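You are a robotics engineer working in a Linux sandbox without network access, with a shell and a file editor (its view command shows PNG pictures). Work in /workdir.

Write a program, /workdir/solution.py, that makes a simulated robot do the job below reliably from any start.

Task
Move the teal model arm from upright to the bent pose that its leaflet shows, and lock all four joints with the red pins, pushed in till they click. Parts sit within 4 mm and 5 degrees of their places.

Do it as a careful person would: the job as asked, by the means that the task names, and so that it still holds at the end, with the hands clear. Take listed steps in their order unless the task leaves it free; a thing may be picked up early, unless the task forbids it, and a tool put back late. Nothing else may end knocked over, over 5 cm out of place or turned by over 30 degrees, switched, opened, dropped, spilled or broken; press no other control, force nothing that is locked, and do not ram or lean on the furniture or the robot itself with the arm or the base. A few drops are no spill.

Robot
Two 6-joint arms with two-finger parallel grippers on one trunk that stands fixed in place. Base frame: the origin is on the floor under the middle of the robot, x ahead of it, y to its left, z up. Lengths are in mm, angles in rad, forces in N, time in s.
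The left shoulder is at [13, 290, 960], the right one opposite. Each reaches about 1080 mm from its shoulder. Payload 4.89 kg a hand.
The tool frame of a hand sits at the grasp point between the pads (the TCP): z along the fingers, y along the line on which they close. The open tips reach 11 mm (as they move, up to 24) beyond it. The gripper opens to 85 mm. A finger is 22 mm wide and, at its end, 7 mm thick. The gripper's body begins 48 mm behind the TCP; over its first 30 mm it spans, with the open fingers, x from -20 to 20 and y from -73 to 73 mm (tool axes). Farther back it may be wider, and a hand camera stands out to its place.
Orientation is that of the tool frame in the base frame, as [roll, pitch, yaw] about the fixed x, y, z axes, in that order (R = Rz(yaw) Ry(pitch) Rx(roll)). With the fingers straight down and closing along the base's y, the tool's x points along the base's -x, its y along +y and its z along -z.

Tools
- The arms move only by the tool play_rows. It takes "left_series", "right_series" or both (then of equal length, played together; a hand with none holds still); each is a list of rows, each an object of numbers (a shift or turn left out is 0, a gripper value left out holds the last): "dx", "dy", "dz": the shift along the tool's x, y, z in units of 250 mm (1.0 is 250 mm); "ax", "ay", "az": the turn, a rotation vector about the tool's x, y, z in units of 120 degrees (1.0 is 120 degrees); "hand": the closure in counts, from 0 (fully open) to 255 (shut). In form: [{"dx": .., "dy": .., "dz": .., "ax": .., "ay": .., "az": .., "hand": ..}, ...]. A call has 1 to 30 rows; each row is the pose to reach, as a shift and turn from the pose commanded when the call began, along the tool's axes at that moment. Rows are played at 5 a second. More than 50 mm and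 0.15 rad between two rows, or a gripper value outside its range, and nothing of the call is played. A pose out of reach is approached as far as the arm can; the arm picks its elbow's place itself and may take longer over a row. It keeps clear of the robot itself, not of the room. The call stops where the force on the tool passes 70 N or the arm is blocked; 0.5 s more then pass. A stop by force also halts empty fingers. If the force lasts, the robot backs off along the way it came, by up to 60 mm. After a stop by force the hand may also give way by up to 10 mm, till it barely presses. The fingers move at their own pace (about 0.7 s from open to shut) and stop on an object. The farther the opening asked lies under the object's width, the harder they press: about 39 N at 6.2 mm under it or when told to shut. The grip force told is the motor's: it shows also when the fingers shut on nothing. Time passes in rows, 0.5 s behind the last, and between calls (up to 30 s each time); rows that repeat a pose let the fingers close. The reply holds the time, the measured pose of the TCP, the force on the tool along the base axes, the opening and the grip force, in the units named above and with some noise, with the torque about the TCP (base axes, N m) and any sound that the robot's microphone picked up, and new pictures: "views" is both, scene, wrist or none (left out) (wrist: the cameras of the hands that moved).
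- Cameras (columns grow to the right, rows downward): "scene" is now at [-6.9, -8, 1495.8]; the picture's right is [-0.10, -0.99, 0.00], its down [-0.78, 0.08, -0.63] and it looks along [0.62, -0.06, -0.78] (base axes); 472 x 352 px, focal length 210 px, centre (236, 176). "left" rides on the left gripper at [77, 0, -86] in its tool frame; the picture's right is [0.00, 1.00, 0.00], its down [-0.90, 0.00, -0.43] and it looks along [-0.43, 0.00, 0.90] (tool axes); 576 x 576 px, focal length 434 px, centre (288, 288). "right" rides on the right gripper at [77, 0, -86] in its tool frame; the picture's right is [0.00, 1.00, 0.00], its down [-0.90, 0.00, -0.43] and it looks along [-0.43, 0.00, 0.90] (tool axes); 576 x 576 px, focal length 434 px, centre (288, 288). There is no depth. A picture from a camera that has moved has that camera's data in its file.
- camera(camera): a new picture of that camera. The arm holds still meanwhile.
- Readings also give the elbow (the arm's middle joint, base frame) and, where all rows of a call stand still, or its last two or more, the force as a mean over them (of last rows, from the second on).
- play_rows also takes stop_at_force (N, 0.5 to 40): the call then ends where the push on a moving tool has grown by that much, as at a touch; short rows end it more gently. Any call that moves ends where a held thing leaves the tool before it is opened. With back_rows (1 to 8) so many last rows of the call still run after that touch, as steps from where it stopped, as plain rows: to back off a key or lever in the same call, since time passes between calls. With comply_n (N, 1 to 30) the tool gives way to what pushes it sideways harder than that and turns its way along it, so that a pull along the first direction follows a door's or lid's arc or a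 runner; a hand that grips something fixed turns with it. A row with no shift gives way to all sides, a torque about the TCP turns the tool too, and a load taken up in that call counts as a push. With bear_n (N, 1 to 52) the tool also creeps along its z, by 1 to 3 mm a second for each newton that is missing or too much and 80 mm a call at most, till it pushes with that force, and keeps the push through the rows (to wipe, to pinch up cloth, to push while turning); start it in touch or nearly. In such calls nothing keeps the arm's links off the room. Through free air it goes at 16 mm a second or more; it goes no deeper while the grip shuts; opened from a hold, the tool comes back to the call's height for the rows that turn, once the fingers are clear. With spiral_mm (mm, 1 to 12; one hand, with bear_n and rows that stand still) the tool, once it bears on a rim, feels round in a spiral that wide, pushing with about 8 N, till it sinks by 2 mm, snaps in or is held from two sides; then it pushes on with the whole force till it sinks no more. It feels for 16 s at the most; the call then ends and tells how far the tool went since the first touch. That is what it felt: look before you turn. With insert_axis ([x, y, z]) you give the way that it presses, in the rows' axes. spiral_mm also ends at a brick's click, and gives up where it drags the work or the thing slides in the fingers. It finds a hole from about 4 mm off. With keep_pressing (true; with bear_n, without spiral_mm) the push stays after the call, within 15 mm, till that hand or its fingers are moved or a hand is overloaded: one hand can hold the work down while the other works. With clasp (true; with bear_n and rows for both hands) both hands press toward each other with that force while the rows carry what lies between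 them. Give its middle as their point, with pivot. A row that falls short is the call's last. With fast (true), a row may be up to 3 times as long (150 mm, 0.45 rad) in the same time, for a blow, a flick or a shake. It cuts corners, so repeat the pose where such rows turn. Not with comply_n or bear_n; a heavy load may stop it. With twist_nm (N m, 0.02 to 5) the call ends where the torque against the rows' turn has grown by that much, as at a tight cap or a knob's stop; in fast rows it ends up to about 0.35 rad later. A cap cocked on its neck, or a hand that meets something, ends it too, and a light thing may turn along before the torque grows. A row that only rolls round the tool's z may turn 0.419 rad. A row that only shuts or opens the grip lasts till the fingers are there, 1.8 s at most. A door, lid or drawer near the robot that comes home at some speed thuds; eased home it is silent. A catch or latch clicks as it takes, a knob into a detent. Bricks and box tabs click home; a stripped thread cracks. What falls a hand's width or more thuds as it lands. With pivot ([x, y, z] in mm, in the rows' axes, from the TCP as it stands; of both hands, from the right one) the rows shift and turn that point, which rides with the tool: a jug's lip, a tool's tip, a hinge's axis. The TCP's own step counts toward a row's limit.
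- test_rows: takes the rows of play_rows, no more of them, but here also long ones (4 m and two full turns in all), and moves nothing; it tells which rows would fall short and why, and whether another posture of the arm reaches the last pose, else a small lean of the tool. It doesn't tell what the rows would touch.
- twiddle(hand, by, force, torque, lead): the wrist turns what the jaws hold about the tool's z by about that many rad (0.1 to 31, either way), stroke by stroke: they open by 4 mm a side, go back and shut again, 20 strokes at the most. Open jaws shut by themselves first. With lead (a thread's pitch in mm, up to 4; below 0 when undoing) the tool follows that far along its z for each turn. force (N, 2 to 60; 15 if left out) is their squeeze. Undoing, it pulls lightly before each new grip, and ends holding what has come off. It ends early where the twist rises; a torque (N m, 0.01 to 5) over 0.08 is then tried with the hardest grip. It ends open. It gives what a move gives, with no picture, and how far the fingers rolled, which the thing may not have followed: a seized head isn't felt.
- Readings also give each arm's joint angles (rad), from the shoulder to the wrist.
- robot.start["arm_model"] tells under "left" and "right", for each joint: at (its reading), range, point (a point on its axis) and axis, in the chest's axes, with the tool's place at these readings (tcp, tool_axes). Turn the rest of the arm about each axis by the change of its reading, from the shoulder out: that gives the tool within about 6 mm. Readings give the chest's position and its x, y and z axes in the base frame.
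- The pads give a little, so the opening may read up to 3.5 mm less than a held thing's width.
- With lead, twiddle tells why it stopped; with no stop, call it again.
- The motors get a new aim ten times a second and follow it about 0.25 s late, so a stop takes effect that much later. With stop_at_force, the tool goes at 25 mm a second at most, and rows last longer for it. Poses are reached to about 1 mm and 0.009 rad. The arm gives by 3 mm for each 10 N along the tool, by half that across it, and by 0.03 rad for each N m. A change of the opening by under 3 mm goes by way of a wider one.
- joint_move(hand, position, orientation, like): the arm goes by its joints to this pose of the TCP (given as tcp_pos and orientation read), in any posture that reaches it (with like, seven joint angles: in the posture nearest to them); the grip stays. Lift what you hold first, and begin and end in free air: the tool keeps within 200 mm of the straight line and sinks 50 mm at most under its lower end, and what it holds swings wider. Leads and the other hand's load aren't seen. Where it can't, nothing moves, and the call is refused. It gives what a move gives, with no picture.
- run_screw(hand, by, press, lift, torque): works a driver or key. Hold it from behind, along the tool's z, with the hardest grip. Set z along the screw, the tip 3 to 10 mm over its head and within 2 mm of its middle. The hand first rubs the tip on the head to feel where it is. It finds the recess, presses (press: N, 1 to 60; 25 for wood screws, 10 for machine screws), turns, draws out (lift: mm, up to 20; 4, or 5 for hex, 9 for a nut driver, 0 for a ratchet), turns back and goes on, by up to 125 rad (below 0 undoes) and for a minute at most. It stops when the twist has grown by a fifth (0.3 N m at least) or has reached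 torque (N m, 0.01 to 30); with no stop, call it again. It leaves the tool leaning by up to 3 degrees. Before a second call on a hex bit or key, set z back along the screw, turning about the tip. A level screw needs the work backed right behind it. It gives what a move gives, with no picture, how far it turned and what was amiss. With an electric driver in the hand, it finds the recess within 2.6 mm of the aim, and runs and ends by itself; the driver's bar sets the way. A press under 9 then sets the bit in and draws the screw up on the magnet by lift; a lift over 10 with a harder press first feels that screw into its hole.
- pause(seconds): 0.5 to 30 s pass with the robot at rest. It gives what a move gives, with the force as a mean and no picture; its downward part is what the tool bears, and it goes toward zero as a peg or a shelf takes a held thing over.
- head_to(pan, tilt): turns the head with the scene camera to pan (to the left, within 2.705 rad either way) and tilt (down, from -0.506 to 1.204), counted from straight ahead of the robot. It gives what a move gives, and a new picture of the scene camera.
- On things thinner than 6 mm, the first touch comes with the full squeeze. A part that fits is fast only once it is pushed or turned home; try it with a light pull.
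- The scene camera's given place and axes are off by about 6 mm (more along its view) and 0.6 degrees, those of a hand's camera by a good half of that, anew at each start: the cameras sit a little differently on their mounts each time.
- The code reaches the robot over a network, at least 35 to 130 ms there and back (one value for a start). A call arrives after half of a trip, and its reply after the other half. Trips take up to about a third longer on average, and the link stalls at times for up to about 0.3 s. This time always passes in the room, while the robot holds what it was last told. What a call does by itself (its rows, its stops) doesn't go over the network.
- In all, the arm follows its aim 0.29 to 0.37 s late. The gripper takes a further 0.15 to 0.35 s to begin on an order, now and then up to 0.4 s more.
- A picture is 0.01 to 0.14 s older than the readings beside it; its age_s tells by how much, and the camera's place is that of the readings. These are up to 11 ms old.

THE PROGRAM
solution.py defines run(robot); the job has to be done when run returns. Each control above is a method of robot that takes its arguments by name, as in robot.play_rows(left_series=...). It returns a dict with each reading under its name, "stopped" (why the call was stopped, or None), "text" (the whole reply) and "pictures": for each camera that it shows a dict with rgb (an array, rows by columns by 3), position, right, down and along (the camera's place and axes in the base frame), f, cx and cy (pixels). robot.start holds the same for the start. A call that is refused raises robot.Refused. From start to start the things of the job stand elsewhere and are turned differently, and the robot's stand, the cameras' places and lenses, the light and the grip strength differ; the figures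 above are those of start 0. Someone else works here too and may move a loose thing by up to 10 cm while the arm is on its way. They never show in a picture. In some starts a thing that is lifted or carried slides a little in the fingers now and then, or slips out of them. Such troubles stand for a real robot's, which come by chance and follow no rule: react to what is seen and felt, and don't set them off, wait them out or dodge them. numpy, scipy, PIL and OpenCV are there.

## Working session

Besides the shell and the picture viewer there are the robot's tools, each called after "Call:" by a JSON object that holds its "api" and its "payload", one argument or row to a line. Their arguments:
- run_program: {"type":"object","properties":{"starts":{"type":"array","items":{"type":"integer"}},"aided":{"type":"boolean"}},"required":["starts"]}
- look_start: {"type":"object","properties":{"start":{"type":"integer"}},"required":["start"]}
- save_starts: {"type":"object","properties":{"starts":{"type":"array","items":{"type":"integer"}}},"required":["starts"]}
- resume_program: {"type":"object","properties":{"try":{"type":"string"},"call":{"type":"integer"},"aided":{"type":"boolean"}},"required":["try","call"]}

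Start 0 reads:
t: 0.0
left_tcp_pos: [591.8, 83.3, 1046.5]
left_orientation: [-3.142, 0.0, -3.142]
left_ft_force: [-0.3, -0.3, 0.3]
left_moment: [0.0, 0.01, -0.04]
left_grip_width: 84.9
left_grip_force: 0.0
left_joint angles: [0.349, 0.312, 0.0, 1.454, 1.766, 1.571, 0.349]
left_elbow: [179.2, 368.9, 1363.5]
right_tcp_pos: [408.5, -383.9, 979.9]
right_orientation: [-3.141, 0.0, 3.142]
right_ft_force: [0.3, 0.0, 0.2]
right_moment: [0.01, -0.01, 0.02]
right_grip_width: 85.4
right_grip_force: 0.1
right_joint angles: [-0.29, -0.344, 0.0, 2.274, 1.932, 1.571, -0.29]
right_elbow: [-75.7, -373.5, 1359.3]
chest position: [-0.1, -0.1, 960.0]
chest axes: [[1.0, 0.0, 0.0], [0.0, 1.0, 0.0], [0.0, 0.0, 1.0]]
head pan, tilt: [-0.101, 0.895]
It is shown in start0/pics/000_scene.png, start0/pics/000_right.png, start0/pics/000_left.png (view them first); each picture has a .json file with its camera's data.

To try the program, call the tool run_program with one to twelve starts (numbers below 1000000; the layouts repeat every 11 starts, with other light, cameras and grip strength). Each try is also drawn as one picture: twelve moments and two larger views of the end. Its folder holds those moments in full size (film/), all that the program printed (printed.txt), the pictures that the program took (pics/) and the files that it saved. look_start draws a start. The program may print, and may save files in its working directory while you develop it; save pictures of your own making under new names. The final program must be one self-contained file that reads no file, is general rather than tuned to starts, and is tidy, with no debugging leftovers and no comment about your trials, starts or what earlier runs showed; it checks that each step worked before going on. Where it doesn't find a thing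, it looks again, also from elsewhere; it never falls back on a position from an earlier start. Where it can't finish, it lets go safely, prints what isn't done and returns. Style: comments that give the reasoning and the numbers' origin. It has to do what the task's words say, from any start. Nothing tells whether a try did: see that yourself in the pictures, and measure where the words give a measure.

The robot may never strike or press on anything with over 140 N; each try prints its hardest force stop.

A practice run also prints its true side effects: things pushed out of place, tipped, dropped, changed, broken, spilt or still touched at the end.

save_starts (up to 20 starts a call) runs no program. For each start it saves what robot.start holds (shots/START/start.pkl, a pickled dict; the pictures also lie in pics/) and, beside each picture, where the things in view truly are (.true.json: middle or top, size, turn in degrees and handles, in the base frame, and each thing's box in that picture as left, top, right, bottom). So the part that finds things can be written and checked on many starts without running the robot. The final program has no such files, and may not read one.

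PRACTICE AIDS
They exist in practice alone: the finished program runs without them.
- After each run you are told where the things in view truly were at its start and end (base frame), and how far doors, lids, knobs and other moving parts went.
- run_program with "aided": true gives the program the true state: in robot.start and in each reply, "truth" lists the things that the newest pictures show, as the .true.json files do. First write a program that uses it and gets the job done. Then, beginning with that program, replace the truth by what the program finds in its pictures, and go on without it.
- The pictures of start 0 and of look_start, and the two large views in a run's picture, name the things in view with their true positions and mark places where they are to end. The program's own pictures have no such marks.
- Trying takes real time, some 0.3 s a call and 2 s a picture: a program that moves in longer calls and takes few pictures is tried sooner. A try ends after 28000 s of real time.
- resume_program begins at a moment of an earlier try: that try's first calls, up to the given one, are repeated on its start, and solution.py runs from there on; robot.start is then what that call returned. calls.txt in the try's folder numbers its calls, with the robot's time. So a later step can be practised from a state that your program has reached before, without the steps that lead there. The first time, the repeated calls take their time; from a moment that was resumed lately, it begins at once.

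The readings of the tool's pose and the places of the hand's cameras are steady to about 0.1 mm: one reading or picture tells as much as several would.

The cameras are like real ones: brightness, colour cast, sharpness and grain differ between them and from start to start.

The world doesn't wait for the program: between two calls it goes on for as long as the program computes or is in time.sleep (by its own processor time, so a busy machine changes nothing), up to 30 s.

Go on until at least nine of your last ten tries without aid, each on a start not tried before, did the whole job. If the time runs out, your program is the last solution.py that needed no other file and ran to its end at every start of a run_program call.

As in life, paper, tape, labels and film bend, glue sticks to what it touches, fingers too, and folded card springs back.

```bash
cd /workdir; ls -laR . | head -50; cat start0/pics/*.json; nproc; python3 -V
```

```text
.:
total 16
drwxr-xr-x  4 agent agent 4096 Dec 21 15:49 .
drwxr-xr-x 22 root  root  4096 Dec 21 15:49 ..
drwxr-xr-x  2 agent agent 4096 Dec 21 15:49 pics
drwxr-xr-x  3 agent agent 4096 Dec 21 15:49 start0

./pics:
total 8
drwxr-xr-x 2 agent agent 4096 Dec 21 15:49 .
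drwxr-xr-x 4 agent agent 4096 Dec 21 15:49 ..

./start0:
total 12
drwxr-xr-x 3 agent agent 4096 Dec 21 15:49 .
drwxr-xr-x 4 agent agent 4096 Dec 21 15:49 ..
drwxr-xr-x 2 agent agent 4096 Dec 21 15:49 pics

./start0/pics:
total 940
drwxr-xr-x 2 agent agent   4096 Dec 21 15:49 .
drwxr-xr-x 3 agent agent   4096 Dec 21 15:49 ..
-rw-r--r-- 1 agent agent    188 Jan  1  1970 000_left.json
-rw-r--r-- 1 agent agent 358283 Jan  1  1970 000_left.png
-rw-r--r-- 1 agent agent    192 Jan  1  1970 000_right.json
-rw-r--r-- 1 agent agent 347118 Jan  1  1970 000_right.png
-rw-r--r-- 1 agent agent    192 Jan  1  1970 000_scene.json
-rw-r--r-- 1 agent agent 232403 Jan  1  1970 000_scene.png
{"position": [515.6, 82.9, 1132.7], "right": [0.0004, 1.0, 0.0002], "down": [0.903, -0.0005, 0.4297], "along": [0.4297, -0.0, -0.903], "f": 434.1, "cx": 288.0, "cy": 288.0, "age_s": 0.034}{"position": [331.4, -383.7, 1066.1], "right": [0.0005, 1.0, 0.0006], "down": [0.903, -0.0006, 0.4297], "along": [0.4297, 0.0003, -0.903], "f": 434.1, "cx": 288.0, "cy": 288.0, "age_s": 0.043}{"position": [-6.9, -8.0, 1495.8], "right": [-0.1002, -0.995, 0.0], "down": [-0.7761, 0.0782, -0.6258], "along": [0.6226, -0.0627, -0.78], "f": 210.0, "cx": 236.0, "cy": 176.0, "age_s": 0.033}2
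Python 3.13.15
```

View /workdir/start0/pics/000_scene.png

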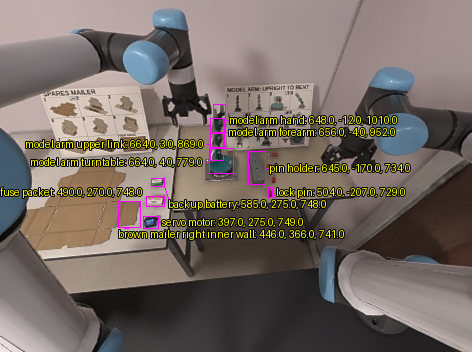

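View /workdir/start0/pics/000_right.png

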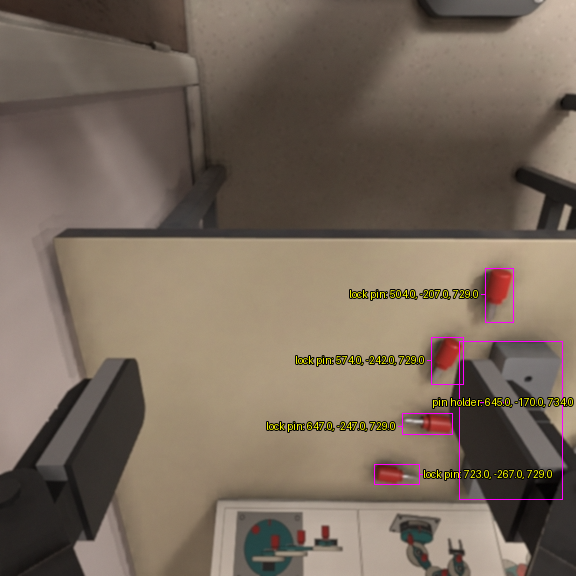

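View /workdir/start0/pics/000_left.png

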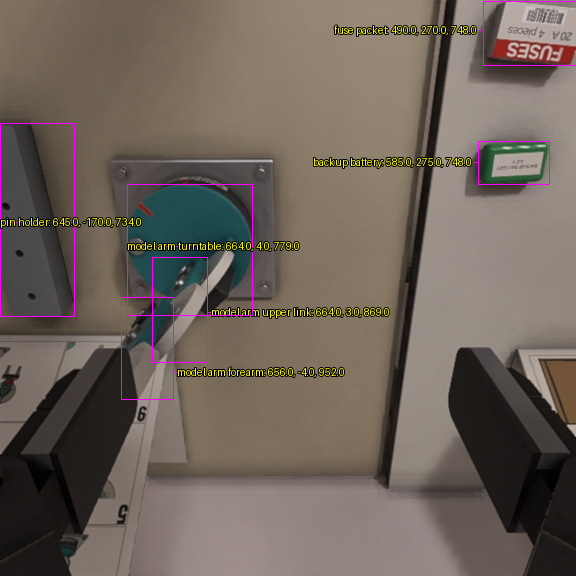

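Call:
{"api": "save_starts", "payload": {
  "starts": [0,1,2,3,4,5,6,7,8,9,10]
}}

```text
shots/0: start.pkl, pics/000_scene.true.json, pics/000_right.true.json, pics/000_left.true.json
shots/1: start.pkl, pics/000_scene.true.json, pics/000_right.true.json, pics/000_left.true.json
shots/2: start.pkl, pics/000_scene.true.json, pics/000_right.true.json, pics/000_left.true.json
shots/3: start.pkl, pics/000_scene.true.json, pics/000_right.true.json, pics/000_left.true.json
shots/4: start.pkl, pics/000_scene.true.json, pics/000_right.true.json, pics/000_left.true.json
shots/5: start.pkl, pics/000_scene.true.json, pics/000_right.true.json, pics/000_left.true.json
shots/6: start.pkl, pics/000_scene.true.json, pics/000_right.true.json, pics/000_left.true.json
shots/7: start.pkl, pics/000_scene.true.json, pics/000_right.true.json, pics/000_left.true.json
shots/8: start.pkl, pics/000_scene.true.json, pics/000_right.true.json, pics/000_left.true.json
shots/9: start.pkl, pics/000_scene.true.json, pics/000_right.true.json, pics/000_left.true.json
shots/10: start.pkl, pics/000_scene.true.json, pics/000_right.true.json, pics/000_left.true.json
```

Call:
{"api": "look_start", "payload": {
  "start": 1
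}}

```text
t: 0.0
left_tcp_pos: [557.6, 56.6, 1035.8]
left_orientation: [-3.141, 0.0, -3.141]
left_ft_force: [0.2, -0.4, 0.3]
left_moment: [0.03, 0.0, 0.02]
left_grip_width: 85.2
left_grip_force: 0.0
left_joint angles: [0.412, 0.286, 0.0, 1.517, 1.803, 1.571, 0.412]
left_elbow: [164.7, 365.1, 1371.2]
right_tcp_pos: [438.0, -349.7, 984.2]
right_orientation: [3.141, 0.0, 3.141]
right_ft_force: [0.1, -0.6, -0.2]
right_moment: [-0.04, 0.01, 0.02]
right_grip_width: 84.9
right_grip_force: 0.1
right_joint angles: [-0.171, -0.246, 0.0, 2.197, 1.953, 1.571, -0.171]
right_elbow: [-43.8, -395.8, 1372.2]
chest position: [-0.1, -0.0, 960.0]
chest axes: [[1.0, 0.0, 0.0], [0.0, 1.0, 0.0], [0.0, 0.0, 1.0]]
head pan, tilt: [-0.211, 0.871]
pictures: runs/002_start1/pics/000_scene.png, runs/002_start1/pics/000_right.png, runs/002_start1/pics/000_left.png
```

```bash
cd /workdir; ls -R shots/0 runs; for f in shots/0/pics/*.true.json; do echo $f; cat $f; echo; done; python3 -c "
import pickle
d=pickle.load(open('shots/0/start.pkl','rb'))
for k,v in d.items():
    if k=='pictures':
        for c,p in v.items(): print(c,{a:(b if a!='rgb' else b.shape) for a,b in p.items()})
    else: print(k,repr(v))
"
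```

```text
runs:
002_start1

runs/002_start1:
pics

runs/002_start1/pics:
000_left.json
000_left.png
000_right.json
000_right.png
000_scene.json
000_scene.png

shots/0:
pics
start.pkl

shots/0/pics:
000_left.json
000_left.png
000_left.true.json
000_right.json
000_right.png
000_right.true.json
000_scene.json
000_scene.png
000_scene.true.json
shots/0/pics/000_left.true.json
{"time_s": 0.0, "things": [{"name": "lock pin", "centre": [504.0, -207.0, 729.0], "size": [18.0, 18.0, 48.0], "yaw": -91.0, "tilt": 90, "foot_top_z": [720.0, 738.0]}, {"name": "lock pin", "centre": [723.0, -267.0, 729.0], "size": [18.0, 18.0, 48.0], "yaw": -11.0, "tilt": 90, "foot_top_z": [720.0, 738.0]}, {"name": "lock pin", "centre": [647.0, -247.0, 729.0], "size": [18.0, 18.0, 48.0], "yaw": 173.0, "tilt": 90, "foot_top_z": [720.0, 738.0]}, {"name": "lock pin", "centre": [574.0, -242.0, 729.0], "size": [18.0, 18.0, 48.0], "yaw": -105.0, "tilt": 90, "foot_top_z": [720.0, 738.0]}, {"name": "model arm hand", "centre": [648.0, -12.0, 1010.0], "moves": "turns", "axis": [-0.71, -0.71, 0.0], "pivot": [652.0, -8.0, 976.0], "now": -0.0, "shut_open": [-15.0, 90.0]}, {"name": "model arm forearm", "centre": [656.0, -4.0, 952.0], "moves": "turns", "axis": [-0.71, -0.71, 0.0], "pivot": [659.0, -1.0, 894.0], "now": -0.0, "shut_open": [-15.0, 95.0], "box": [121, 297, 173, 399]}, {"name": "model arm upper link", "centre": [664.0, 3.0, 869.0], "moves": "turns", "axis": [-0.71, -0.71, 0.0], "pivot": [666.0, 6.0, 808.0], "now": -0.0, "shut_open": [-15.0, 55.0], "box": [152, 257, 207, 362]}, {"name": "model arm turntable", "centre": [664.0, 4.0, 779.0], "moves": "turns", "axis": [0.0, 0.0, 1.0], "pivot": [655.0, -5.0, 760.0], "now": 45.0, "shut_open": [-20.0, 65.0], "box": [127, 184, 252, 315]}, {"name": "backup battery",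 "centre": [585.0, 275.0, 748.0], "size": [52.0, 33.0, 17.0], "yaw": -87.0, "tilt": 0, "foot_top_z": [740.0, 757.0], "box": [478, 141, 549, 184]}, {"name": "fuse packet", "centre": [490.0, 270.0, 748.0], "size": [62.0, 36.0, 17.0], "yaw": -95.0, "tilt": 0, "foot_top_z": [740.0, 757.0], "box": [483, 1, 576, 65]}, {"name": "pin holder", "centre": [645.0, -170.0, 734.0], "size": [50.0, 180.0, 28.0], "yaw": -90.0, "tilt": 0, "foot_top_z": [720.0, 748.0], "box": [0, 123, 74, 316]}, {"name": "servo motor", "centre": [397.0, 275.0, 749.0], "size": [54.0, 41.0, 18.0], "yaw": -84.0, "tilt": 0, "foot_top_z": [740.0, 758.0]}, {"name": "brown mailer right inner wall", "centre": [446.0, 366.0, 741.0], "handles": [[446.0, 343.0, 741.0]], "moves": "turns", "axis": [-1.0, 0.0, 0.0], "pivot": [446.0, 397.0, 741.0], "now": 0.0, "shut_open": [90.0, 0.0]}]}
shots/0/pics/000_right.true.json
{"time_s": 0.0, "things": [{"name": "lock pin", "centre": [504.0, -207.0, 729.0], "size": [18.0, 18.0, 48.0], "yaw": -91.0, "tilt": 90, "foot_top_z": [720.0, 738.0], "box": [485, 268, 513, 322]}, {"name": "lock pin", "centre": [723.0, -267.0, 729.0], "size": [18.0, 18.0, 48.0], "yaw": -11.0, "tilt": 90, "foot_top_z": [720.0, 738.0], "box": [374, 464, 419, 484]}, {"name": "lock pin", "centre": [647.0, -247.0, 729.0], "size": [18.0, 18.0, 48.0], "yaw": 173.0, "tilt": 90, "foot_top_z": [720.0, 738.0], "box": [402, 413, 452, 434]}, {"name": "lock pin", "centre": [574.0, -242.0, 729.0], "size": [18.0, 18.0, 48.0], "yaw": -105.0, "tilt": 90, "foot_top_z": [720.0, 738.0], "box": [431, 337, 463, 384]}, {"name": "model arm hand", "centre": [648.0, -12.0, 1010.0], "moves": "turns", "axis": [-0.71, -0.71, 0.0], "pivot": [652.0, -8.0, 976.0], "now": -0.0, "shut_open": [-15.0, 90.0]}, {"name": "model arm forearm", "centre":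 [656.0, -4.0, 952.0], "moves": "turns", "axis": [-0.71, -0.71, 0.0], "pivot": [659.0, -1.0, 894.0], "now": -0.0, "shut_open": [-15.0, 95.0]}, {"name": "model arm upper link", "centre": [664.0, 3.0, 869.0], "moves": "turns", "axis": [-0.71, -0.71, 0.0], "pivot": [666.0, 6.0, 808.0], "now": -0.0, "shut_open": [-15.0, 55.0]}, {"name": "model arm turntable", "centre": [664.0, 4.0, 779.0], "moves": "turns", "axis": [0.0, 0.0, 1.0], "pivot": [655.0, -5.0, 760.0], "now": 45.0, "shut_open": [-20.0, 65.0]}, {"name": "backup battery", "centre": [585.0, 275.0, 748.0], "size": [52.0, 33.0, 17.0], "yaw": -87.0, "tilt": 0, "foot_top_z": [740.0, 757.0]}, {"name": "fuse packet", "centre": [490.0, 270.0, 748.0], "size": [62.0, 36.0, 17.0], "yaw": -95.0, "tilt": 0, "foot_top_z": [740.0, 757.0]}, {"name": "pin holder", "centre": [645.0, -170.0, 734.0], "size": [50.0, 180.0, 28.0], "yaw": -90.0, "tilt": 0, "foot_top_z": [720.0, 748.0], "box": [459, 341, 562, 499]}, {"name": "servo motor", "centre": [397.0, 275.0, 749.0], "size": [54.0, 41.0, 18.0], "yaw": -84.0, "tilt": 0, "foot_top_z": [740.0, 758.0]}, {"name": "brown mailer right inner wall", "centre": [446.0, 366.0, 741.0], "handles": [[446.0, 343.0, 741.0]], "moves": "turns", "axis": [-1.0, 0.0, 0.0], "pivot": [446.0, 397.0, 741.0], "now": 0.0, "shut_open": [90.0, 0.0]}]}
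shots/0/pics/000_scene.true.json
{"time_s": 0.0, "things": [{"name": "lock pin", "centre": [504.0, -207.0, 729.0], "size": [18.0, 18.0, 48.0], "yaw": -91.0, "tilt": 90, "foot_top_z": [720.0, 738.0], "box": [268, 187, 272, 197]}, {"name": "lock pin", "centre": [723.0, -267.0, 729.0], "size": [18.0, 18.0, 48.0], "yaw": -11.0, "tilt": 90, "foot_top_z": [720.0, 738.0]}, {"name": "lock pin", "centre": [647.0, -247.0, 729.0], "size": [18.0, 18.0, 48.0], "yaw": 173.0, "tilt": 90, "foot_top_z": [720.0, 738.0]}, {"name": "lock pin", "centre": [574.0, -242.0, 729.0], "size": [18.0, 18.0, 48.0], "yaw": -105.0, "tilt": 90, "foot_top_z": [720.0, 738.0]}, {"name": "model arm hand", "centre": [648.0, -12.0, 1010.0], "moves": "turns", "axis": [-0.71, -0.71, 0.0], "pivot": [652.0, -8.0, 976.0], "now": -0.0, "shut_open": [-15.0, 90.0], "box": [213, 104, 225, 132]}, {"name": "model arm forearm", "centre": [656.0, -4.0, 952.0], "moves": "turns", "axis": [-0.71, -0.71, 0.0], "pivot": [659.0, -1.0, 894.0], "now": -0.0, "shut_open": [-15.0, 95.0], "box": [210, 118, 224, 147]}, {"name": "model arm upper link", "centre": [664.0, 3.0, 869.0], "moves": "turns", "axis": [-0.71, -0.71, 0.0], "pivot": [666.0, 6.0, 808.0], "now": -0.0, "shut_open": [-15.0, 55.0], "box": [210, 133, 223, 160]}, {"name": "model arm turntable", "centre": [664.0, 4.0, 779.0], "moves": "turns", "axis": [0.0, 0.0, 1.0], "pivot": [655.0, -5.0, 760.0], "now": 45.0, "shut_open": [-20.0, 65.0], "box": [209, 148, 233, 173]}, {"name": "backup battery", "centre": [585.0, 275.0, 748.0], "size": [52.0, 33.0, 17.0], "yaw": -87.0, "tilt": 0, "foot_top_z": [740.0, 757.0], "box": [151, 178, 164, 186]}, {"name": "fuse packet", "centre": [490.0, 270.0, 748.0], "size": [62.0, 36.0, 17.0], "yaw": -95.0, "tilt": 0, "foot_top_z": [740.0, 757.0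], "box": [146, 196, 164, 206]}, {"name": "pin holder", "centre": [645.0, -170.0, 734.0], "size": [50.0, 180.0, 28.0], "yaw": -90.0, "tilt": 0, "foot_top_z": [720.0, 748.0], "box": [248, 151, 265, 184]}, {"name": "servo motor", "centre": [397.0, 275.0, 749.0], "size": [54.0, 41.0, 18.0], "yaw": -84.0, "tilt": 0, "foot_top_z": [740.0, 758.0], "box": [143, 216, 158, 228]}, {"name": "brown mailer right inner wall", "centre": [446.0, 366.0, 741.0], "handles": [[446.0, 343.0, 741.0]], "moves": "turns", "axis": [-1.0, 0.0, 0.0], "pivot": [446.0, 397.0, 741.0], "now": 0.0, "shut_open": [90.0, 0.0], "box": [118, 201, 140, 227]}]}
stopped None
text 't: 0.0\nleft_tcp_pos: [591.8, 83.3, 1046.5]\nleft_orientation: [-3.142, 0.0, -3.142]\nleft_ft_force: [-0.3, -0.3, 0.3]\nleft_moment: [0.0, 0.01, -0.04]\nleft_grip_width: 84.9\nleft_grip_force: 0.0\nleft_joint angles: [0.349, 0.312, 0.0, 1.454, 1.766, 1.571, 0.349]\nleft_elbow: [179.2, 368.9, 1363.5]\nright_tcp_pos: [408.5, -383.9, 979.9]\nright_orientation: [-3.141, 0.0, 3.142]\nright_ft_force: [0.3, 0.0, 0.2]\nright_moment: [0.01, -0.01, 0.02]\nright_grip_width: 85.4\nright_grip_force: 0.1\nright_joint angles: [-0.29, -0.344, 0.0, 2.274, 1.932, 1.571, -0.29]\nright_elbow: [-75.7, -373.5, 1359.3]\nchest position: [-0.1, -0.1, 960.0]\nchest axes: [[1.0, 0.0, 0.0], [0.0, 1.0, 0.0], [0.0, 0.0, 1.0]]\nhead pan, tilt: [-0.101, 0.895]'
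t 0.0
left_tcp_pos [591.8, 83.3, 1046.5]
left_orientation [-3.142, 0.0, -3.142]
left_ft_force [-0.3, -0.3, 0.3]
left_moment [0.0, 0.01, -0.04]
left_grip_width 84.9
left_grip_force 0.0
left_joint angles [0.349, 0.312, 0.0, 1.454, 1.766, 1.571, 0.349]
left_elbow [179.2, 368.9, 1363.5]
right_tcp_pos [408.5, -383.9, 979.9]
right_orientation [-3.141, 0.0, 3.142]
right_ft_force [0.3, 0.0, 0.2]
right_moment [0.01, -0.01, 0.02]
right_grip_width 85.4
right_grip_force 0.1
right_joint angles [-0.29, -0.344, 0.0, 2.274, 1.932, 1.571, -0.29]
right_elbow [-75.7, -373.5, 1359.3]
chest position [-0.1, -0.1, 960.0]
chest axes [[1.0, 0.0, 0.0], [0.0, 1.0, 0.0], [0.0, 0.0, 1.0]]
head pan, tilt [-0.101, 0.895]
scene {'position': array([  -6.9,   -8. , 1495.8]), 'right': array([-0.1002, -0.995 ,  0.    ]), 'down': array([-0.7761,  0.0782, -0.6258]), 'along': array([ 0.6226, -0.0627, -0.78  ]), 'f': 210.0, 'cx': 236.0, 'cy': 176.0, 'age_s': 0.033, 'rgb': (352, 472, 3)}
right {'position': array([ 331.4, -383.7, 1066.1]), 'right': array([5.e-04, 1.e+00, 6.e-04]), 'down': array([ 9.030e-01, -6.000e-04,  4.297e-01]), 'along': array([ 4.297e-01,  3.000e-04, -9.030e-01]), 'f': 434.1, 'cx': 288.0, 'cy': 288.0, 'age_s': 0.043, 'rgb': (576, 576, 3)}
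left {'position': array([ 515.6,   82.9, 1132.7]), 'right': array([4.e-04, 1.e+00, 2.e-04]), 'down': array([ 9.030e-01, -5.000e-04,  4.297e-01]), 'along': array([ 0.4297, -0.    , -0.903 ]), 'f': 434.1, 'cx': 288.0, 'cy': 288.0, 'age_s': 0.034, 'rgb': (576, 576, 3)}
arm_model {'left': {'at': [0.34941, 0.31172, 0.0, 1.45438, 1.76627, 1.57062, 0.34941], 'range': [[-2.96706, 2.96706], [-1.65806, 1.95477], [0.0, 0.0], [0.03491, 2.86234], [-1.15192, 4.76475], [-2.96706, 2.96706], [-3.05433, 3.05433]], 'point': [[60.0, 420.0, 0.0], [12.8, 290.3, 0.0], [12.8, 290.3, 0.0], [180.1, 368.8, 404.5], [541.4, 237.2, 328.5], [497.9, 117.8, 328.5], [591.9, 83.6, 228.5]], 'axis': [[0.0, 0.0, -1.0], [0.3423, 0.9396, 0.0], [0.0, 0.0, 0.0], [0.3423, 0.9396, 0.0], [-0.3423, -0.9396, 0.0], [0.9396, -0.3423, 0.0002], [-0.0001, 0.0003, 1.0]], 'slides': [False, False, False, False, False, False, False], 'tcp': [591.9, 83.5, 86.4], 'tool_axes': [[-1.0, 0.0, -0.0001], [0.0, 1.0, -0.0003], [0.0001, -0.0003, -1.0]]}, 'right': {'at': [-0.28938, -0.34348, 0.0, 2.27504, 1.93173, 1.57062, -0.28938], 'range': [[-2.96706, 2.96706], [-1.65806, 1.95477], [0.0, 0.0], [0.03491, 2.86234], [-1.15192, 4.76475], [-2.96706, 2.96706], [-3.05433, 3.05433]], 'point': [[60.0, -420.0, 0.0], [99.4, -287.7, 0.0], [99.4, -287.7, 0.0], [-75.2, -372.5, 400.2], [276.4, -477.1, 261.8], [312.6, -355.4, 261.8], [408.5, -383.9, 161.8]], 'axis': [[0.0, 0.0, 1.0], [0.2853, 0.9584, 0.0], [0.0, 0.0, 0.0], [0.2853, 0.9584, 0.0], [-0.2853, -0.9584, 0.0], [-0.9584, 0.2853, -0.0002], [0.0003, 0.0002, -1.0]], 'slides': [False, False, False, False, False, False, False], 'tcp': [408.5, -383.9, 19.8], 'tool_axes': [[-1.0, 0.0001, -0.0003], [0.0001, 1.0, 0.0002], [0.0003, 0.0002, -1.0]]}}
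```

```bash
cd /workdir; python3 -c "
from PIL import Image
import pickle, numpy as np
W=Image.new('RGB',(472*4,352*3))
for i in range(11):
    d=pickle.load(open(f'shots/{i}/start.pkl','rb'))
    W.paste(Image.fromarray(d['pictures']['scene']['rgb']),(472*(i%4),352*(i//4)))
W.save('pics/scenes.png')
"
```

```text
(no output)
```

View /workdir/pics/scenes.png

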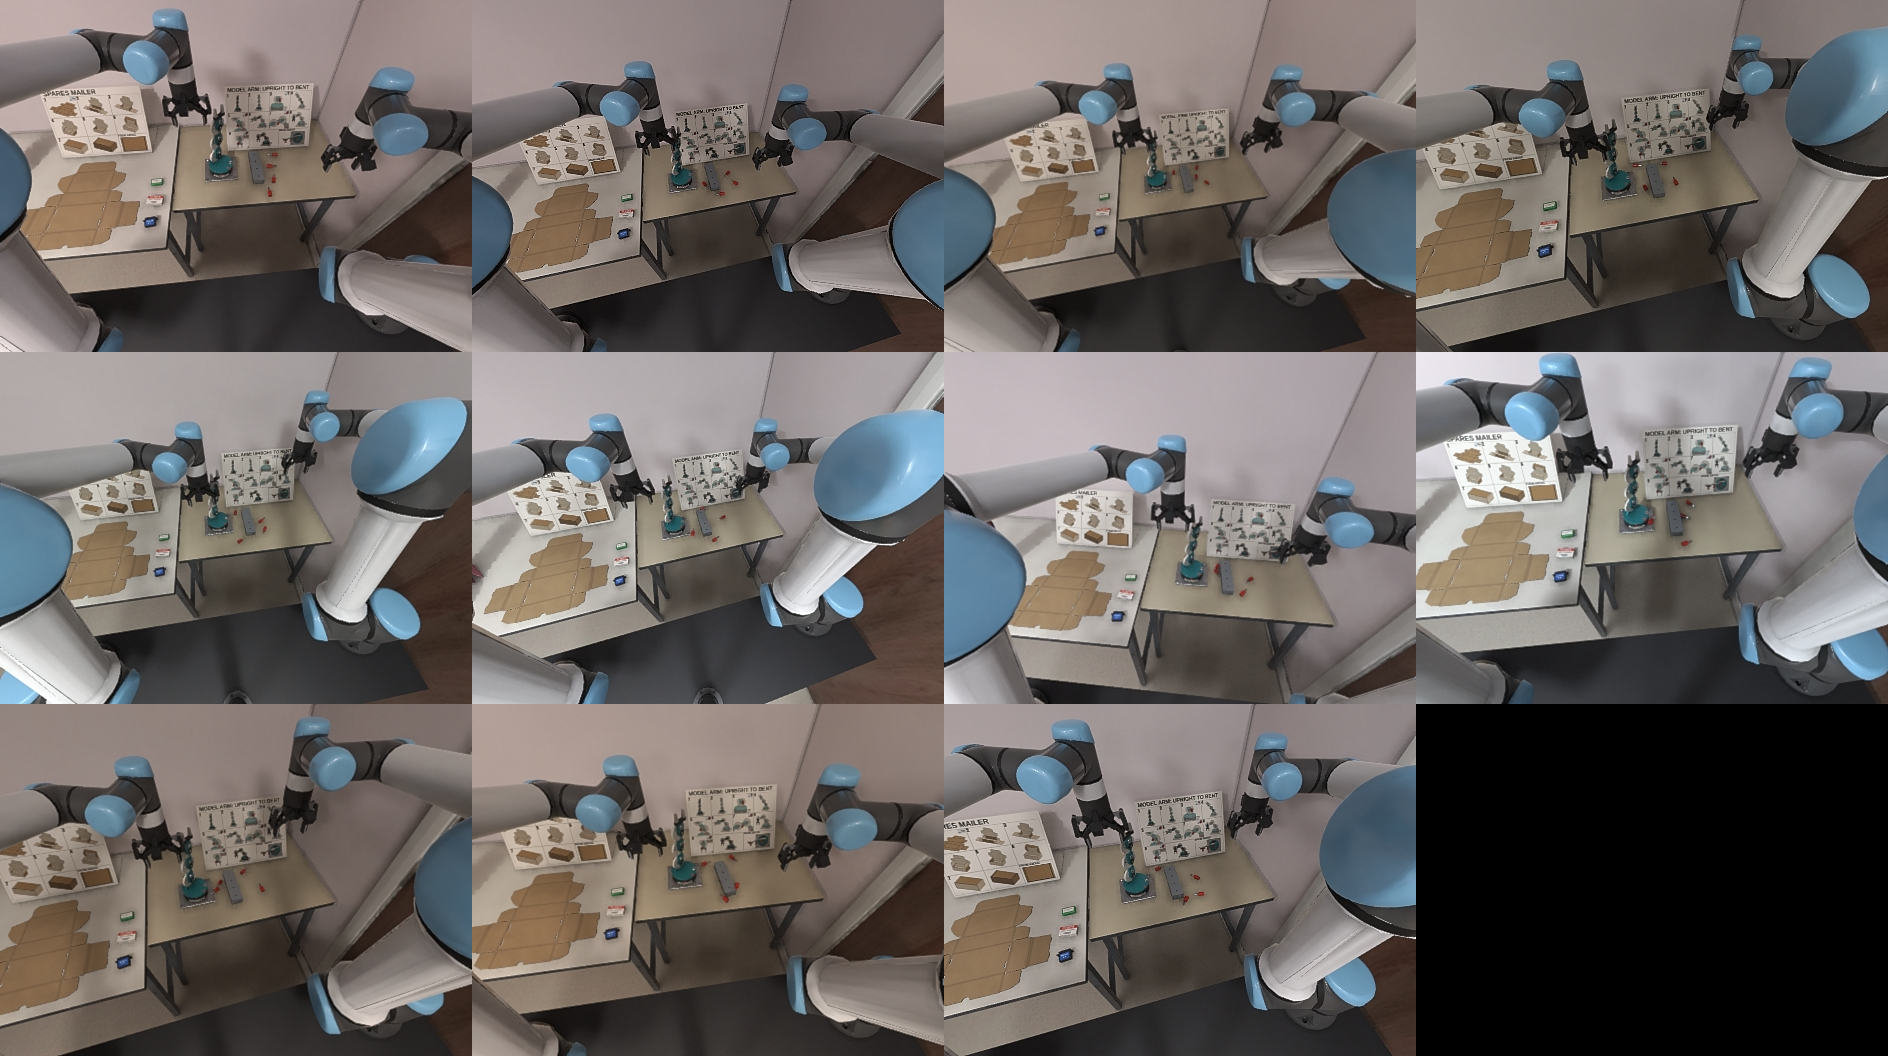

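```bash
cd /workdir; python3 -c "
import json,pickle,numpy as np
for i in range(11):
    d=pickle.load(open(f'shots/{i}/start.pkl','rb'))
    t=json.load(open(f'shots/{i}/pics/000_scene.true.json'))['things']
    print('---',i,d['left_tcp_pos'],d['right_tcp_pos'],d['chest position'],d['head pan, tilt'], d['pictures']['scene']['f'],d['pictures']['left']['f'],d['pictures']['right']['f'])
    for x in t:
        if 'model' in x['name']: print('  ',x['name'],x['centre'],x['pivot'],x['axis'],x['now'],x['shut_open'])
        elif 'pin' in x['name']: print('  ',x['name'],x['centre'],x['yaw'],x['tilt'],x['size'])
"
```

```text
--- 0 [591.8, 83.3, 1046.5] [408.5, -383.9, 979.9] [-0.1, -0.1, 960.0] [-0.101, 0.895] 210.0 434.1 434.1
   lock pin [504.0, -207.0, 729.0] -91.0 90 [18.0, 18.0, 48.0]
   lock pin [723.0, -267.0, 729.0] -11.0 90 [18.0, 18.0, 48.0]
   lock pin [647.0, -247.0, 729.0] 173.0 90 [18.0, 18.0, 48.0]
   lock pin [574.0, -242.0, 729.0] -105.0 90 [18.0, 18.0, 48.0]
   model arm hand [648.0, -12.0, 1010.0] [652.0, -8.0, 976.0] [-0.71, -0.71, 0.0] -0.0 [-15.0, 90.0]
   model arm forearm [656.0, -4.0, 952.0] [659.0, -1.0, 894.0] [-0.71, -0.71, 0.0] -0.0 [-15.0, 95.0]
   model arm upper link [664.0, 3.0, 869.0] [666.0, 6.0, 808.0] [-0.71, -0.71, 0.0] -0.0 [-15.0, 55.0]
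   model arm turntable [664.0, 4.0, 779.0] [655.0, -5.0, 760.0] [0.0, 0.0, 1.0] 45.0 [-20.0, 65.0]
   pin holder [645.0, -170.0, 734.0] -90.0 0 [50.0, 180.0, 28.0]
--- 1 [557.6, 56.6, 1035.8] [438.0, -349.7, 984.2] [-0.1, -0.0, 960.0] [-0.211, 0.871] 184.3 434.1 434.1
   lock pin [592.0, -123.0, 729.0] 109.0 90 [18.0, 18.0, 48.0]
   lock pin [522.0, -184.0, 729.0] -7.0 90 [18.0, 18.0, 48.0]
   lock pin [646.0, -256.0, 729.0] 37.0 90 [18.0, 18.0, 48.0]
   lock pin [582.0, -279.0, 729.0] -56.0 90 [18.0, 18.0, 48.0]
   model arm hand [648.0, -12.0, 1010.0] [652.0, -8.0, 976.0] [-0.71, -0.71, 0.0] -0.0 [-15.0, 90.0]
   model arm forearm [656.0, -4.0, 952.0] [659.0, -1.0, 894.0] [-0.71, -0.71, 0.0] -0.0 [-15.0, 95.0]
   model arm upper link [664.0, 3.0, 869.0] [666.0, 6.0, 808.0] [-0.71, -0.71, 0.0] -0.0 [-15.0, 55.0]
   model arm turntable [664.0, 4.0, 779.0] [655.0, -5.0, 760.0] [0.0, 0.0, 1.0] 45.0 [-20.0, 65.0]
   pin holder [645.0, -170.0, 734.0] -90.0 0 [50.0, 180.0, 28.0]
--- 2 [557.3, 59.3, 1049.3] [470.5, -409.0, 1046.8] [-0.1, -0.1, 960.0] [-0.182, 0.846] 178.4 434.1 434.1
   lock pin [720.0, -110.0, 729.0] -99.0 90 [18.0, 18.0, 48.0]
   lock pin [591.0, -286.0, 729.0] 123.0 90 [18.0, 18.0, 48.0]
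   lock pin [737.0, -258.0, 729.0] -109.0 90 [18.0, 18.0, 48.0]
   lock pin [641.0, -230.0, 729.0] 78.0 90 [18.0, 18.0, 48.0]
   model arm hand [648.0, -12.0, 1010.0] [652.0, -8.0, 976.0] [-0.71, -0.71, 0.0] -0.0 [-15.0, 90.0]
   model arm forearm [656.0, -4.0, 952.0] [659.0, -1.0, 894.0] [-0.71, -0.71, 0.0] -0.0 [-15.0, 95.0]
   model arm upper link [664.0, 3.0, 869.0] [666.0, 6.0, 808.0] [-0.71, -0.71, 0.0] -0.0 [-15.0, 55.0]
   model arm turntable [664.0, 4.0, 779.0] [655.0, -5.0, 760.0] [0.0, 0.0, 1.0] 45.0 [-20.0, 65.0]
   pin holder [645.0, -170.0, 734.0] -90.0 0 [50.0, 180.0, 28.0]
--- 3 [556.2, 69.7, 991.8] [624.6, -427.1, 995.3] [-0.0, -0.0, 959.9] [-0.213, 0.841] 224.2 434.1 434.1
   lock pin [602.0, -121.0, 729.0] -80.0 90 [18.0, 18.0, 48.0]
   lock pin [746.0, -230.0, 729.0] -13.0 90 [18.0, 18.0, 48.0]
   lock pin [626.0, -259.0, 729.0] -87.0 90 [18.0, 18.0, 48.0]
   model arm hand [648.0, -12.0, 1010.0] [652.0, -8.0, 976.0] [-0.71, -0.71, 0.0] -0.0 [-15.0, 90.0]
   model arm forearm [656.0, -4.0, 952.0] [659.0, -1.0, 894.0] [-0.71, -0.71, 0.0] -0.0 [-15.0, 95.0]
   model arm upper link [664.0, 3.0, 869.0] [666.0, 6.0, 808.0] [-0.71, -0.71, 0.0] -0.0 [-15.0, 55.0]
   model arm turntable [664.0, 4.0, 779.0] [655.0, -5.0, 760.0] [0.0, 0.0, 1.0] 45.0 [-20.0, 65.0]
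   pin holder [645.0, -170.0, 734.0] -90.0 0 [50.0, 180.0, 28.0]
--- 4 [558.2, 48.8, 982.6] [664.3, -380.4, 1016.4] [-0.2, 0.2, 959.9] [-0.157, 0.888] 181.6 434.1 434.1
   lock pin [525.0, -114.0, 729.0] -153.0 90 [18.0, 18.0, 48.0]
   lock pin [569.0, -246.0, 729.0] 59.0 90 [18.0, 18.0, 48.0]
   lock pin [732.0, -114.0, 729.0] -106.0 90 [18.0, 18.0, 48.0]
   lock pin [645.0, -253.0, 729.0] -143.0 90 [18.0, 18.0, 48.0]
   model arm hand [648.0, -12.0, 1010.0] [652.0, -8.0, 976.0] [-0.71, -0.71, 0.0] -0.0 [-15.0, 90.0]
   model arm forearm [656.0, -4.0, 952.0] [659.0, -1.0, 894.0] [-0.71, -0.71, 0.0] -0.0 [-15.0, 95.0]
   model arm upper link [664.0, 3.0, 869.0] [666.0, 6.0, 808.0] [-0.71, -0.71, 0.0] -0.0 [-15.0, 55.0]
   model arm turntable [664.0, 4.0, 779.0] [655.0, -5.0, 760.0] [0.0, 0.0, 1.0] 45.0 [-20.0, 65.0]
   pin holder [645.0, -170.0, 734.0] -90.0 0 [50.0, 180.0, 28.0]
--- 5 [549.7, 110.0, 1034.1] [562.7, -375.9, 977.0] [0.1, -0.0, 960.0] [-0.276, 0.88] 176.7 434.1 434.1
   lock pin [654.0, -284.0, 729.0] 20.0 90 [18.0, 18.0, 48.0]
   lock pin [757.0, -200.0, 729.0] 162.0 90 [18.0, 18.0, 48.0]
   lock pin [518.0, -206.0, 729.0] -152.0 90 [18.0, 18.0, 48.0]
   lock pin [596.0, -98.0, 729.0] -112.0 90 [18.0, 18.0, 48.0]
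   model arm hand [648.0, -12.0, 1010.0] [652.0, -8.0, 976.0] [-0.71, -0.71, 0.0] -0.0 [-15.0, 90.0]
   model arm forearm [656.0, -4.0, 952.0] [659.0, -1.0, 894.0] [-0.71, -0.71, 0.0] -0.0 [-15.0, 95.0]
   model arm upper link [664.0, 3.0, 869.0] [666.0, 6.0, 808.0] [-0.71, -0.71, 0.0] -0.0 [-15.0, 55.0]
   model arm turntable [664.0, 4.0, 779.0] [655.0, -5.0, 760.0] [0.0, 0.0, 1.0] 45.0 [-20.0, 65.0]
   pin holder [645.0, -170.0, 734.0] -90.0 0 [50.0, 180.0, 28.0]
--- 6 [555.9, 72.0, 1079.6] [508.5, -355.6, 1000.7] [-0.0, -0.0, 960.0] [0.079, 0.665] 206.2 434.1 434.1
   lock pin [664.0, -129.0, 729.0] 116.0 90 [18.0, 18.0, 48.0]
   lock pin [636.0, -276.0, 729.0] 40.0 90 [18.0, 18.0, 48.0]
   lock pin [568.0, -242.0, 729.0] -132.0 90 [18.0, 18.0, 48.0]
   lock pin [719.0, -136.0, 729.0] -113.0 90 [18.0, 18.0, 48.0]
   model arm hand [648.0, -12.0, 1010.0] [652.0, -8.0, 976.0] [-0.71, -0.71, 0.0] -0.0 [-15.0, 90.0]
   model arm forearm [656.0, -4.0, 952.0] [659.0, -1.0, 894.0] [-0.71, -0.71, 0.0] -0.0 [-15.0, 95.0]
   model arm upper link [664.0, 3.0, 869.0] [666.0, 6.0, 808.0] [-0.71, -0.71, 0.0] -0.0 [-15.0, 55.0]
   model arm turntable [664.0, 4.0, 779.0] [655.0, -5.0, 760.0] [0.0, 0.0, 1.0] 45.0 [-20.0, 65.0]
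   pin holder [645.0, -170.0, 734.0] -90.0 0 [50.0, 180.0, 28.0]
--- 7 [547.2, 121.0, 1055.6] [540.2, -411.8, 1036.1] [-0.1, 0.1, 960.1] [-0.089, 0.89] 232.5 434.1 434.1
   lock pin [638.0, -74.0, 737.0] -127.0 90 [18.0, 18.0, 48.0]
   lock pin [511.0, -203.0, 729.0] -163.0 90 [18.0, 18.0, 48.0]
   lock pin [725.0, -258.0, 729.0] 128.0 90 [18.0, 18.0, 48.0]
   lock pin [649.0, -221.0, 729.0] 150.0 90 [18.0, 18.0, 48.0]
   model arm hand [648.0, -12.0, 1010.0] [652.0, -8.0, 976.0] [-0.71, -0.71, 0.0] -0.0 [-15.0, 90.0]
   model arm forearm [656.0, -4.0, 952.0] [659.0, -1.0, 894.0] [-0.71, -0.71, 0.0] -0.0 [-15.0, 95.0]
   model arm upper link [664.0, 3.0, 869.0] [666.0, 6.0, 808.0] [-0.71, -0.71, 0.0] -0.0 [-15.0, 55.0]
   model arm turntable [664.0, 4.0, 779.0] [655.0, -5.0, 760.0] [0.0, 0.0, 1.0] 45.0 [-20.0, 65.0]
   pin holder [645.0, -170.0, 734.0] -90.0 0 [50.0, 180.0, 28.0]
--- 8 [556.3, 69.6, 1022.6] [531.6, -335.5, 1078.2] [0.0, -0.1, 960.0] [-0.255, 0.834] 223.2 434.1 434.1
   lock pin [729.0, -251.0, 729.0] -148.0 90 [18.0, 18.0, 48.0]
   lock pin [638.0, -88.0, 730.0] 28.0 94 [18.0, 18.0, 48.0]
   lock pin [608.0, -296.0, 729.0] -88.0 90 [18.0, 18.0, 48.0]
   lock pin [676.0, -115.0, 729.0] 51.0 90 [18.0, 18.0, 48.0]
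   model arm hand [648.0, -12.0, 1010.0] [652.0, -8.0, 976.0] [-0.71, -0.71, 0.0] -0.0 [-15.0, 90.0]
   model arm forearm [656.0, -4.0, 952.0] [659.0, -1.0, 894.0] [-0.71, -0.71, 0.0] -0.0 [-15.0, 95.0]
   model arm upper link [664.0, 3.0, 869.0] [666.0, 6.0, 808.0] [-0.71, -0.71, 0.0] -0.0 [-15.0, 55.0]
   model arm turntable [664.0, 4.0, 779.0] [655.0, -5.0, 760.0] [0.0, 0.0, 1.0] 45.0 [-20.0, 65.0]
   pin holder [645.0, -170.0, 734.0] -90.0 0 [50.0, 180.0, 28.0]
--- 9 [549.3, 110.7, 976.6] [425.0, -365.2, 983.1] [-0.1, -0.2, 959.9] [-0.148, 0.89] 221.4 434.1 434.1
   lock pin [509.0, -159.0, 729.0] -59.0 90 [18.0, 18.0, 48.0]
   lock pin [716.0, -114.0, 729.0] -161.0 90 [18.0, 18.0, 48.0]
   lock pin [537.0, -218.0, 752.0] 69.0 2 [18.0, 18.0, 48.0]
   lock pin [728.0, -248.0, 729.0] 122.0 90 [18.0, 18.0, 48.0]
   model arm forearm [656.0, -4.0, 952.0] [659.0, -1.0, 894.0] [-0.71, -0.71, 0.0] -0.0 [-15.0, 95.0]
   model arm hand [648.0, -12.0, 1010.0] [652.0, -8.0, 976.0] [-0.71, -0.71, 0.0] -0.0 [-15.0, 90.0]
   model arm upper link [664.0, 3.0, 869.0] [666.0, 6.0, 808.0] [-0.71, -0.71, 0.0] -0.0 [-15.0, 55.0]
   model arm turntable [664.0, 4.0, 779.0] [655.0, -5.0, 760.0] [0.0, 0.0, 1.0] 45.0 [-20.0, 65.0]
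   pin holder [610.0, -180.0, 734.0] -83.0 0 [50.0, 180.0, 28.0]
--- 10 [558.1, 52.1, 1079.3] [542.8, -410.7, 1031.0] [-0.1, 0.1, 960.0] [-0.257, 0.841] 222.7 434.1 434.1
   lock pin [550.0, -262.0, 729.0] -8.0 90 [18.0, 18.0, 48.0]
   lock pin [529.0, -195.0, 729.0] 55.0 90 [18.0, 18.0, 48.0]
   lock pin [654.0, -276.0, 729.0] -48.0 90 [18.0, 18.0, 48.0]
   lock pin [751.0, -128.0, 729.0] -157.0 90 [18.0, 18.0, 48.0]
   model arm hand [648.0, -12.0, 1010.0] [652.0, -8.0, 976.0] [-0.71, -0.71, 0.0] -0.0 [-15.0, 90.0]
   model arm forearm [656.0, -4.0, 952.0] [659.0, -1.0, 894.0] [-0.71, -0.71, 0.0] -0.0 [-15.0, 95.0]
   model arm upper link [664.0, 3.0, 869.0] [666.0, 6.0, 808.0] [-0.71, -0.71, 0.0] -0.0 [-15.0, 55.0]
   model arm turntable [664.0, 4.0, 779.0] [655.0, -5.0, 760.0] [0.0, 0.0, 1.0] 45.0 [-20.0, 65.0]
   pin holder [645.0, -170.0, 734.0] -90.0 0 [50.0, 180.0, 28.0]
```

```bash
cd /workdir; python3 -c "
from PIL import Image
import pickle, numpy as np
W=Image.new('RGB',(576*3,576*2))
for k,(i,c) in enumerate([(9,'right'),(3,'right'),(7,'right'),(9,'left'),(7,'left'),(8,'left')]):
    d=pickle.load(open(f'shots/{i}/start.pkl','rb'))
    W.paste(Image.fromarray(d['pictures'][c]['rgb']),(576*(k%3),576*(k//3)))
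W.save('pics/a.png')
"
```

```text
(no output)
```

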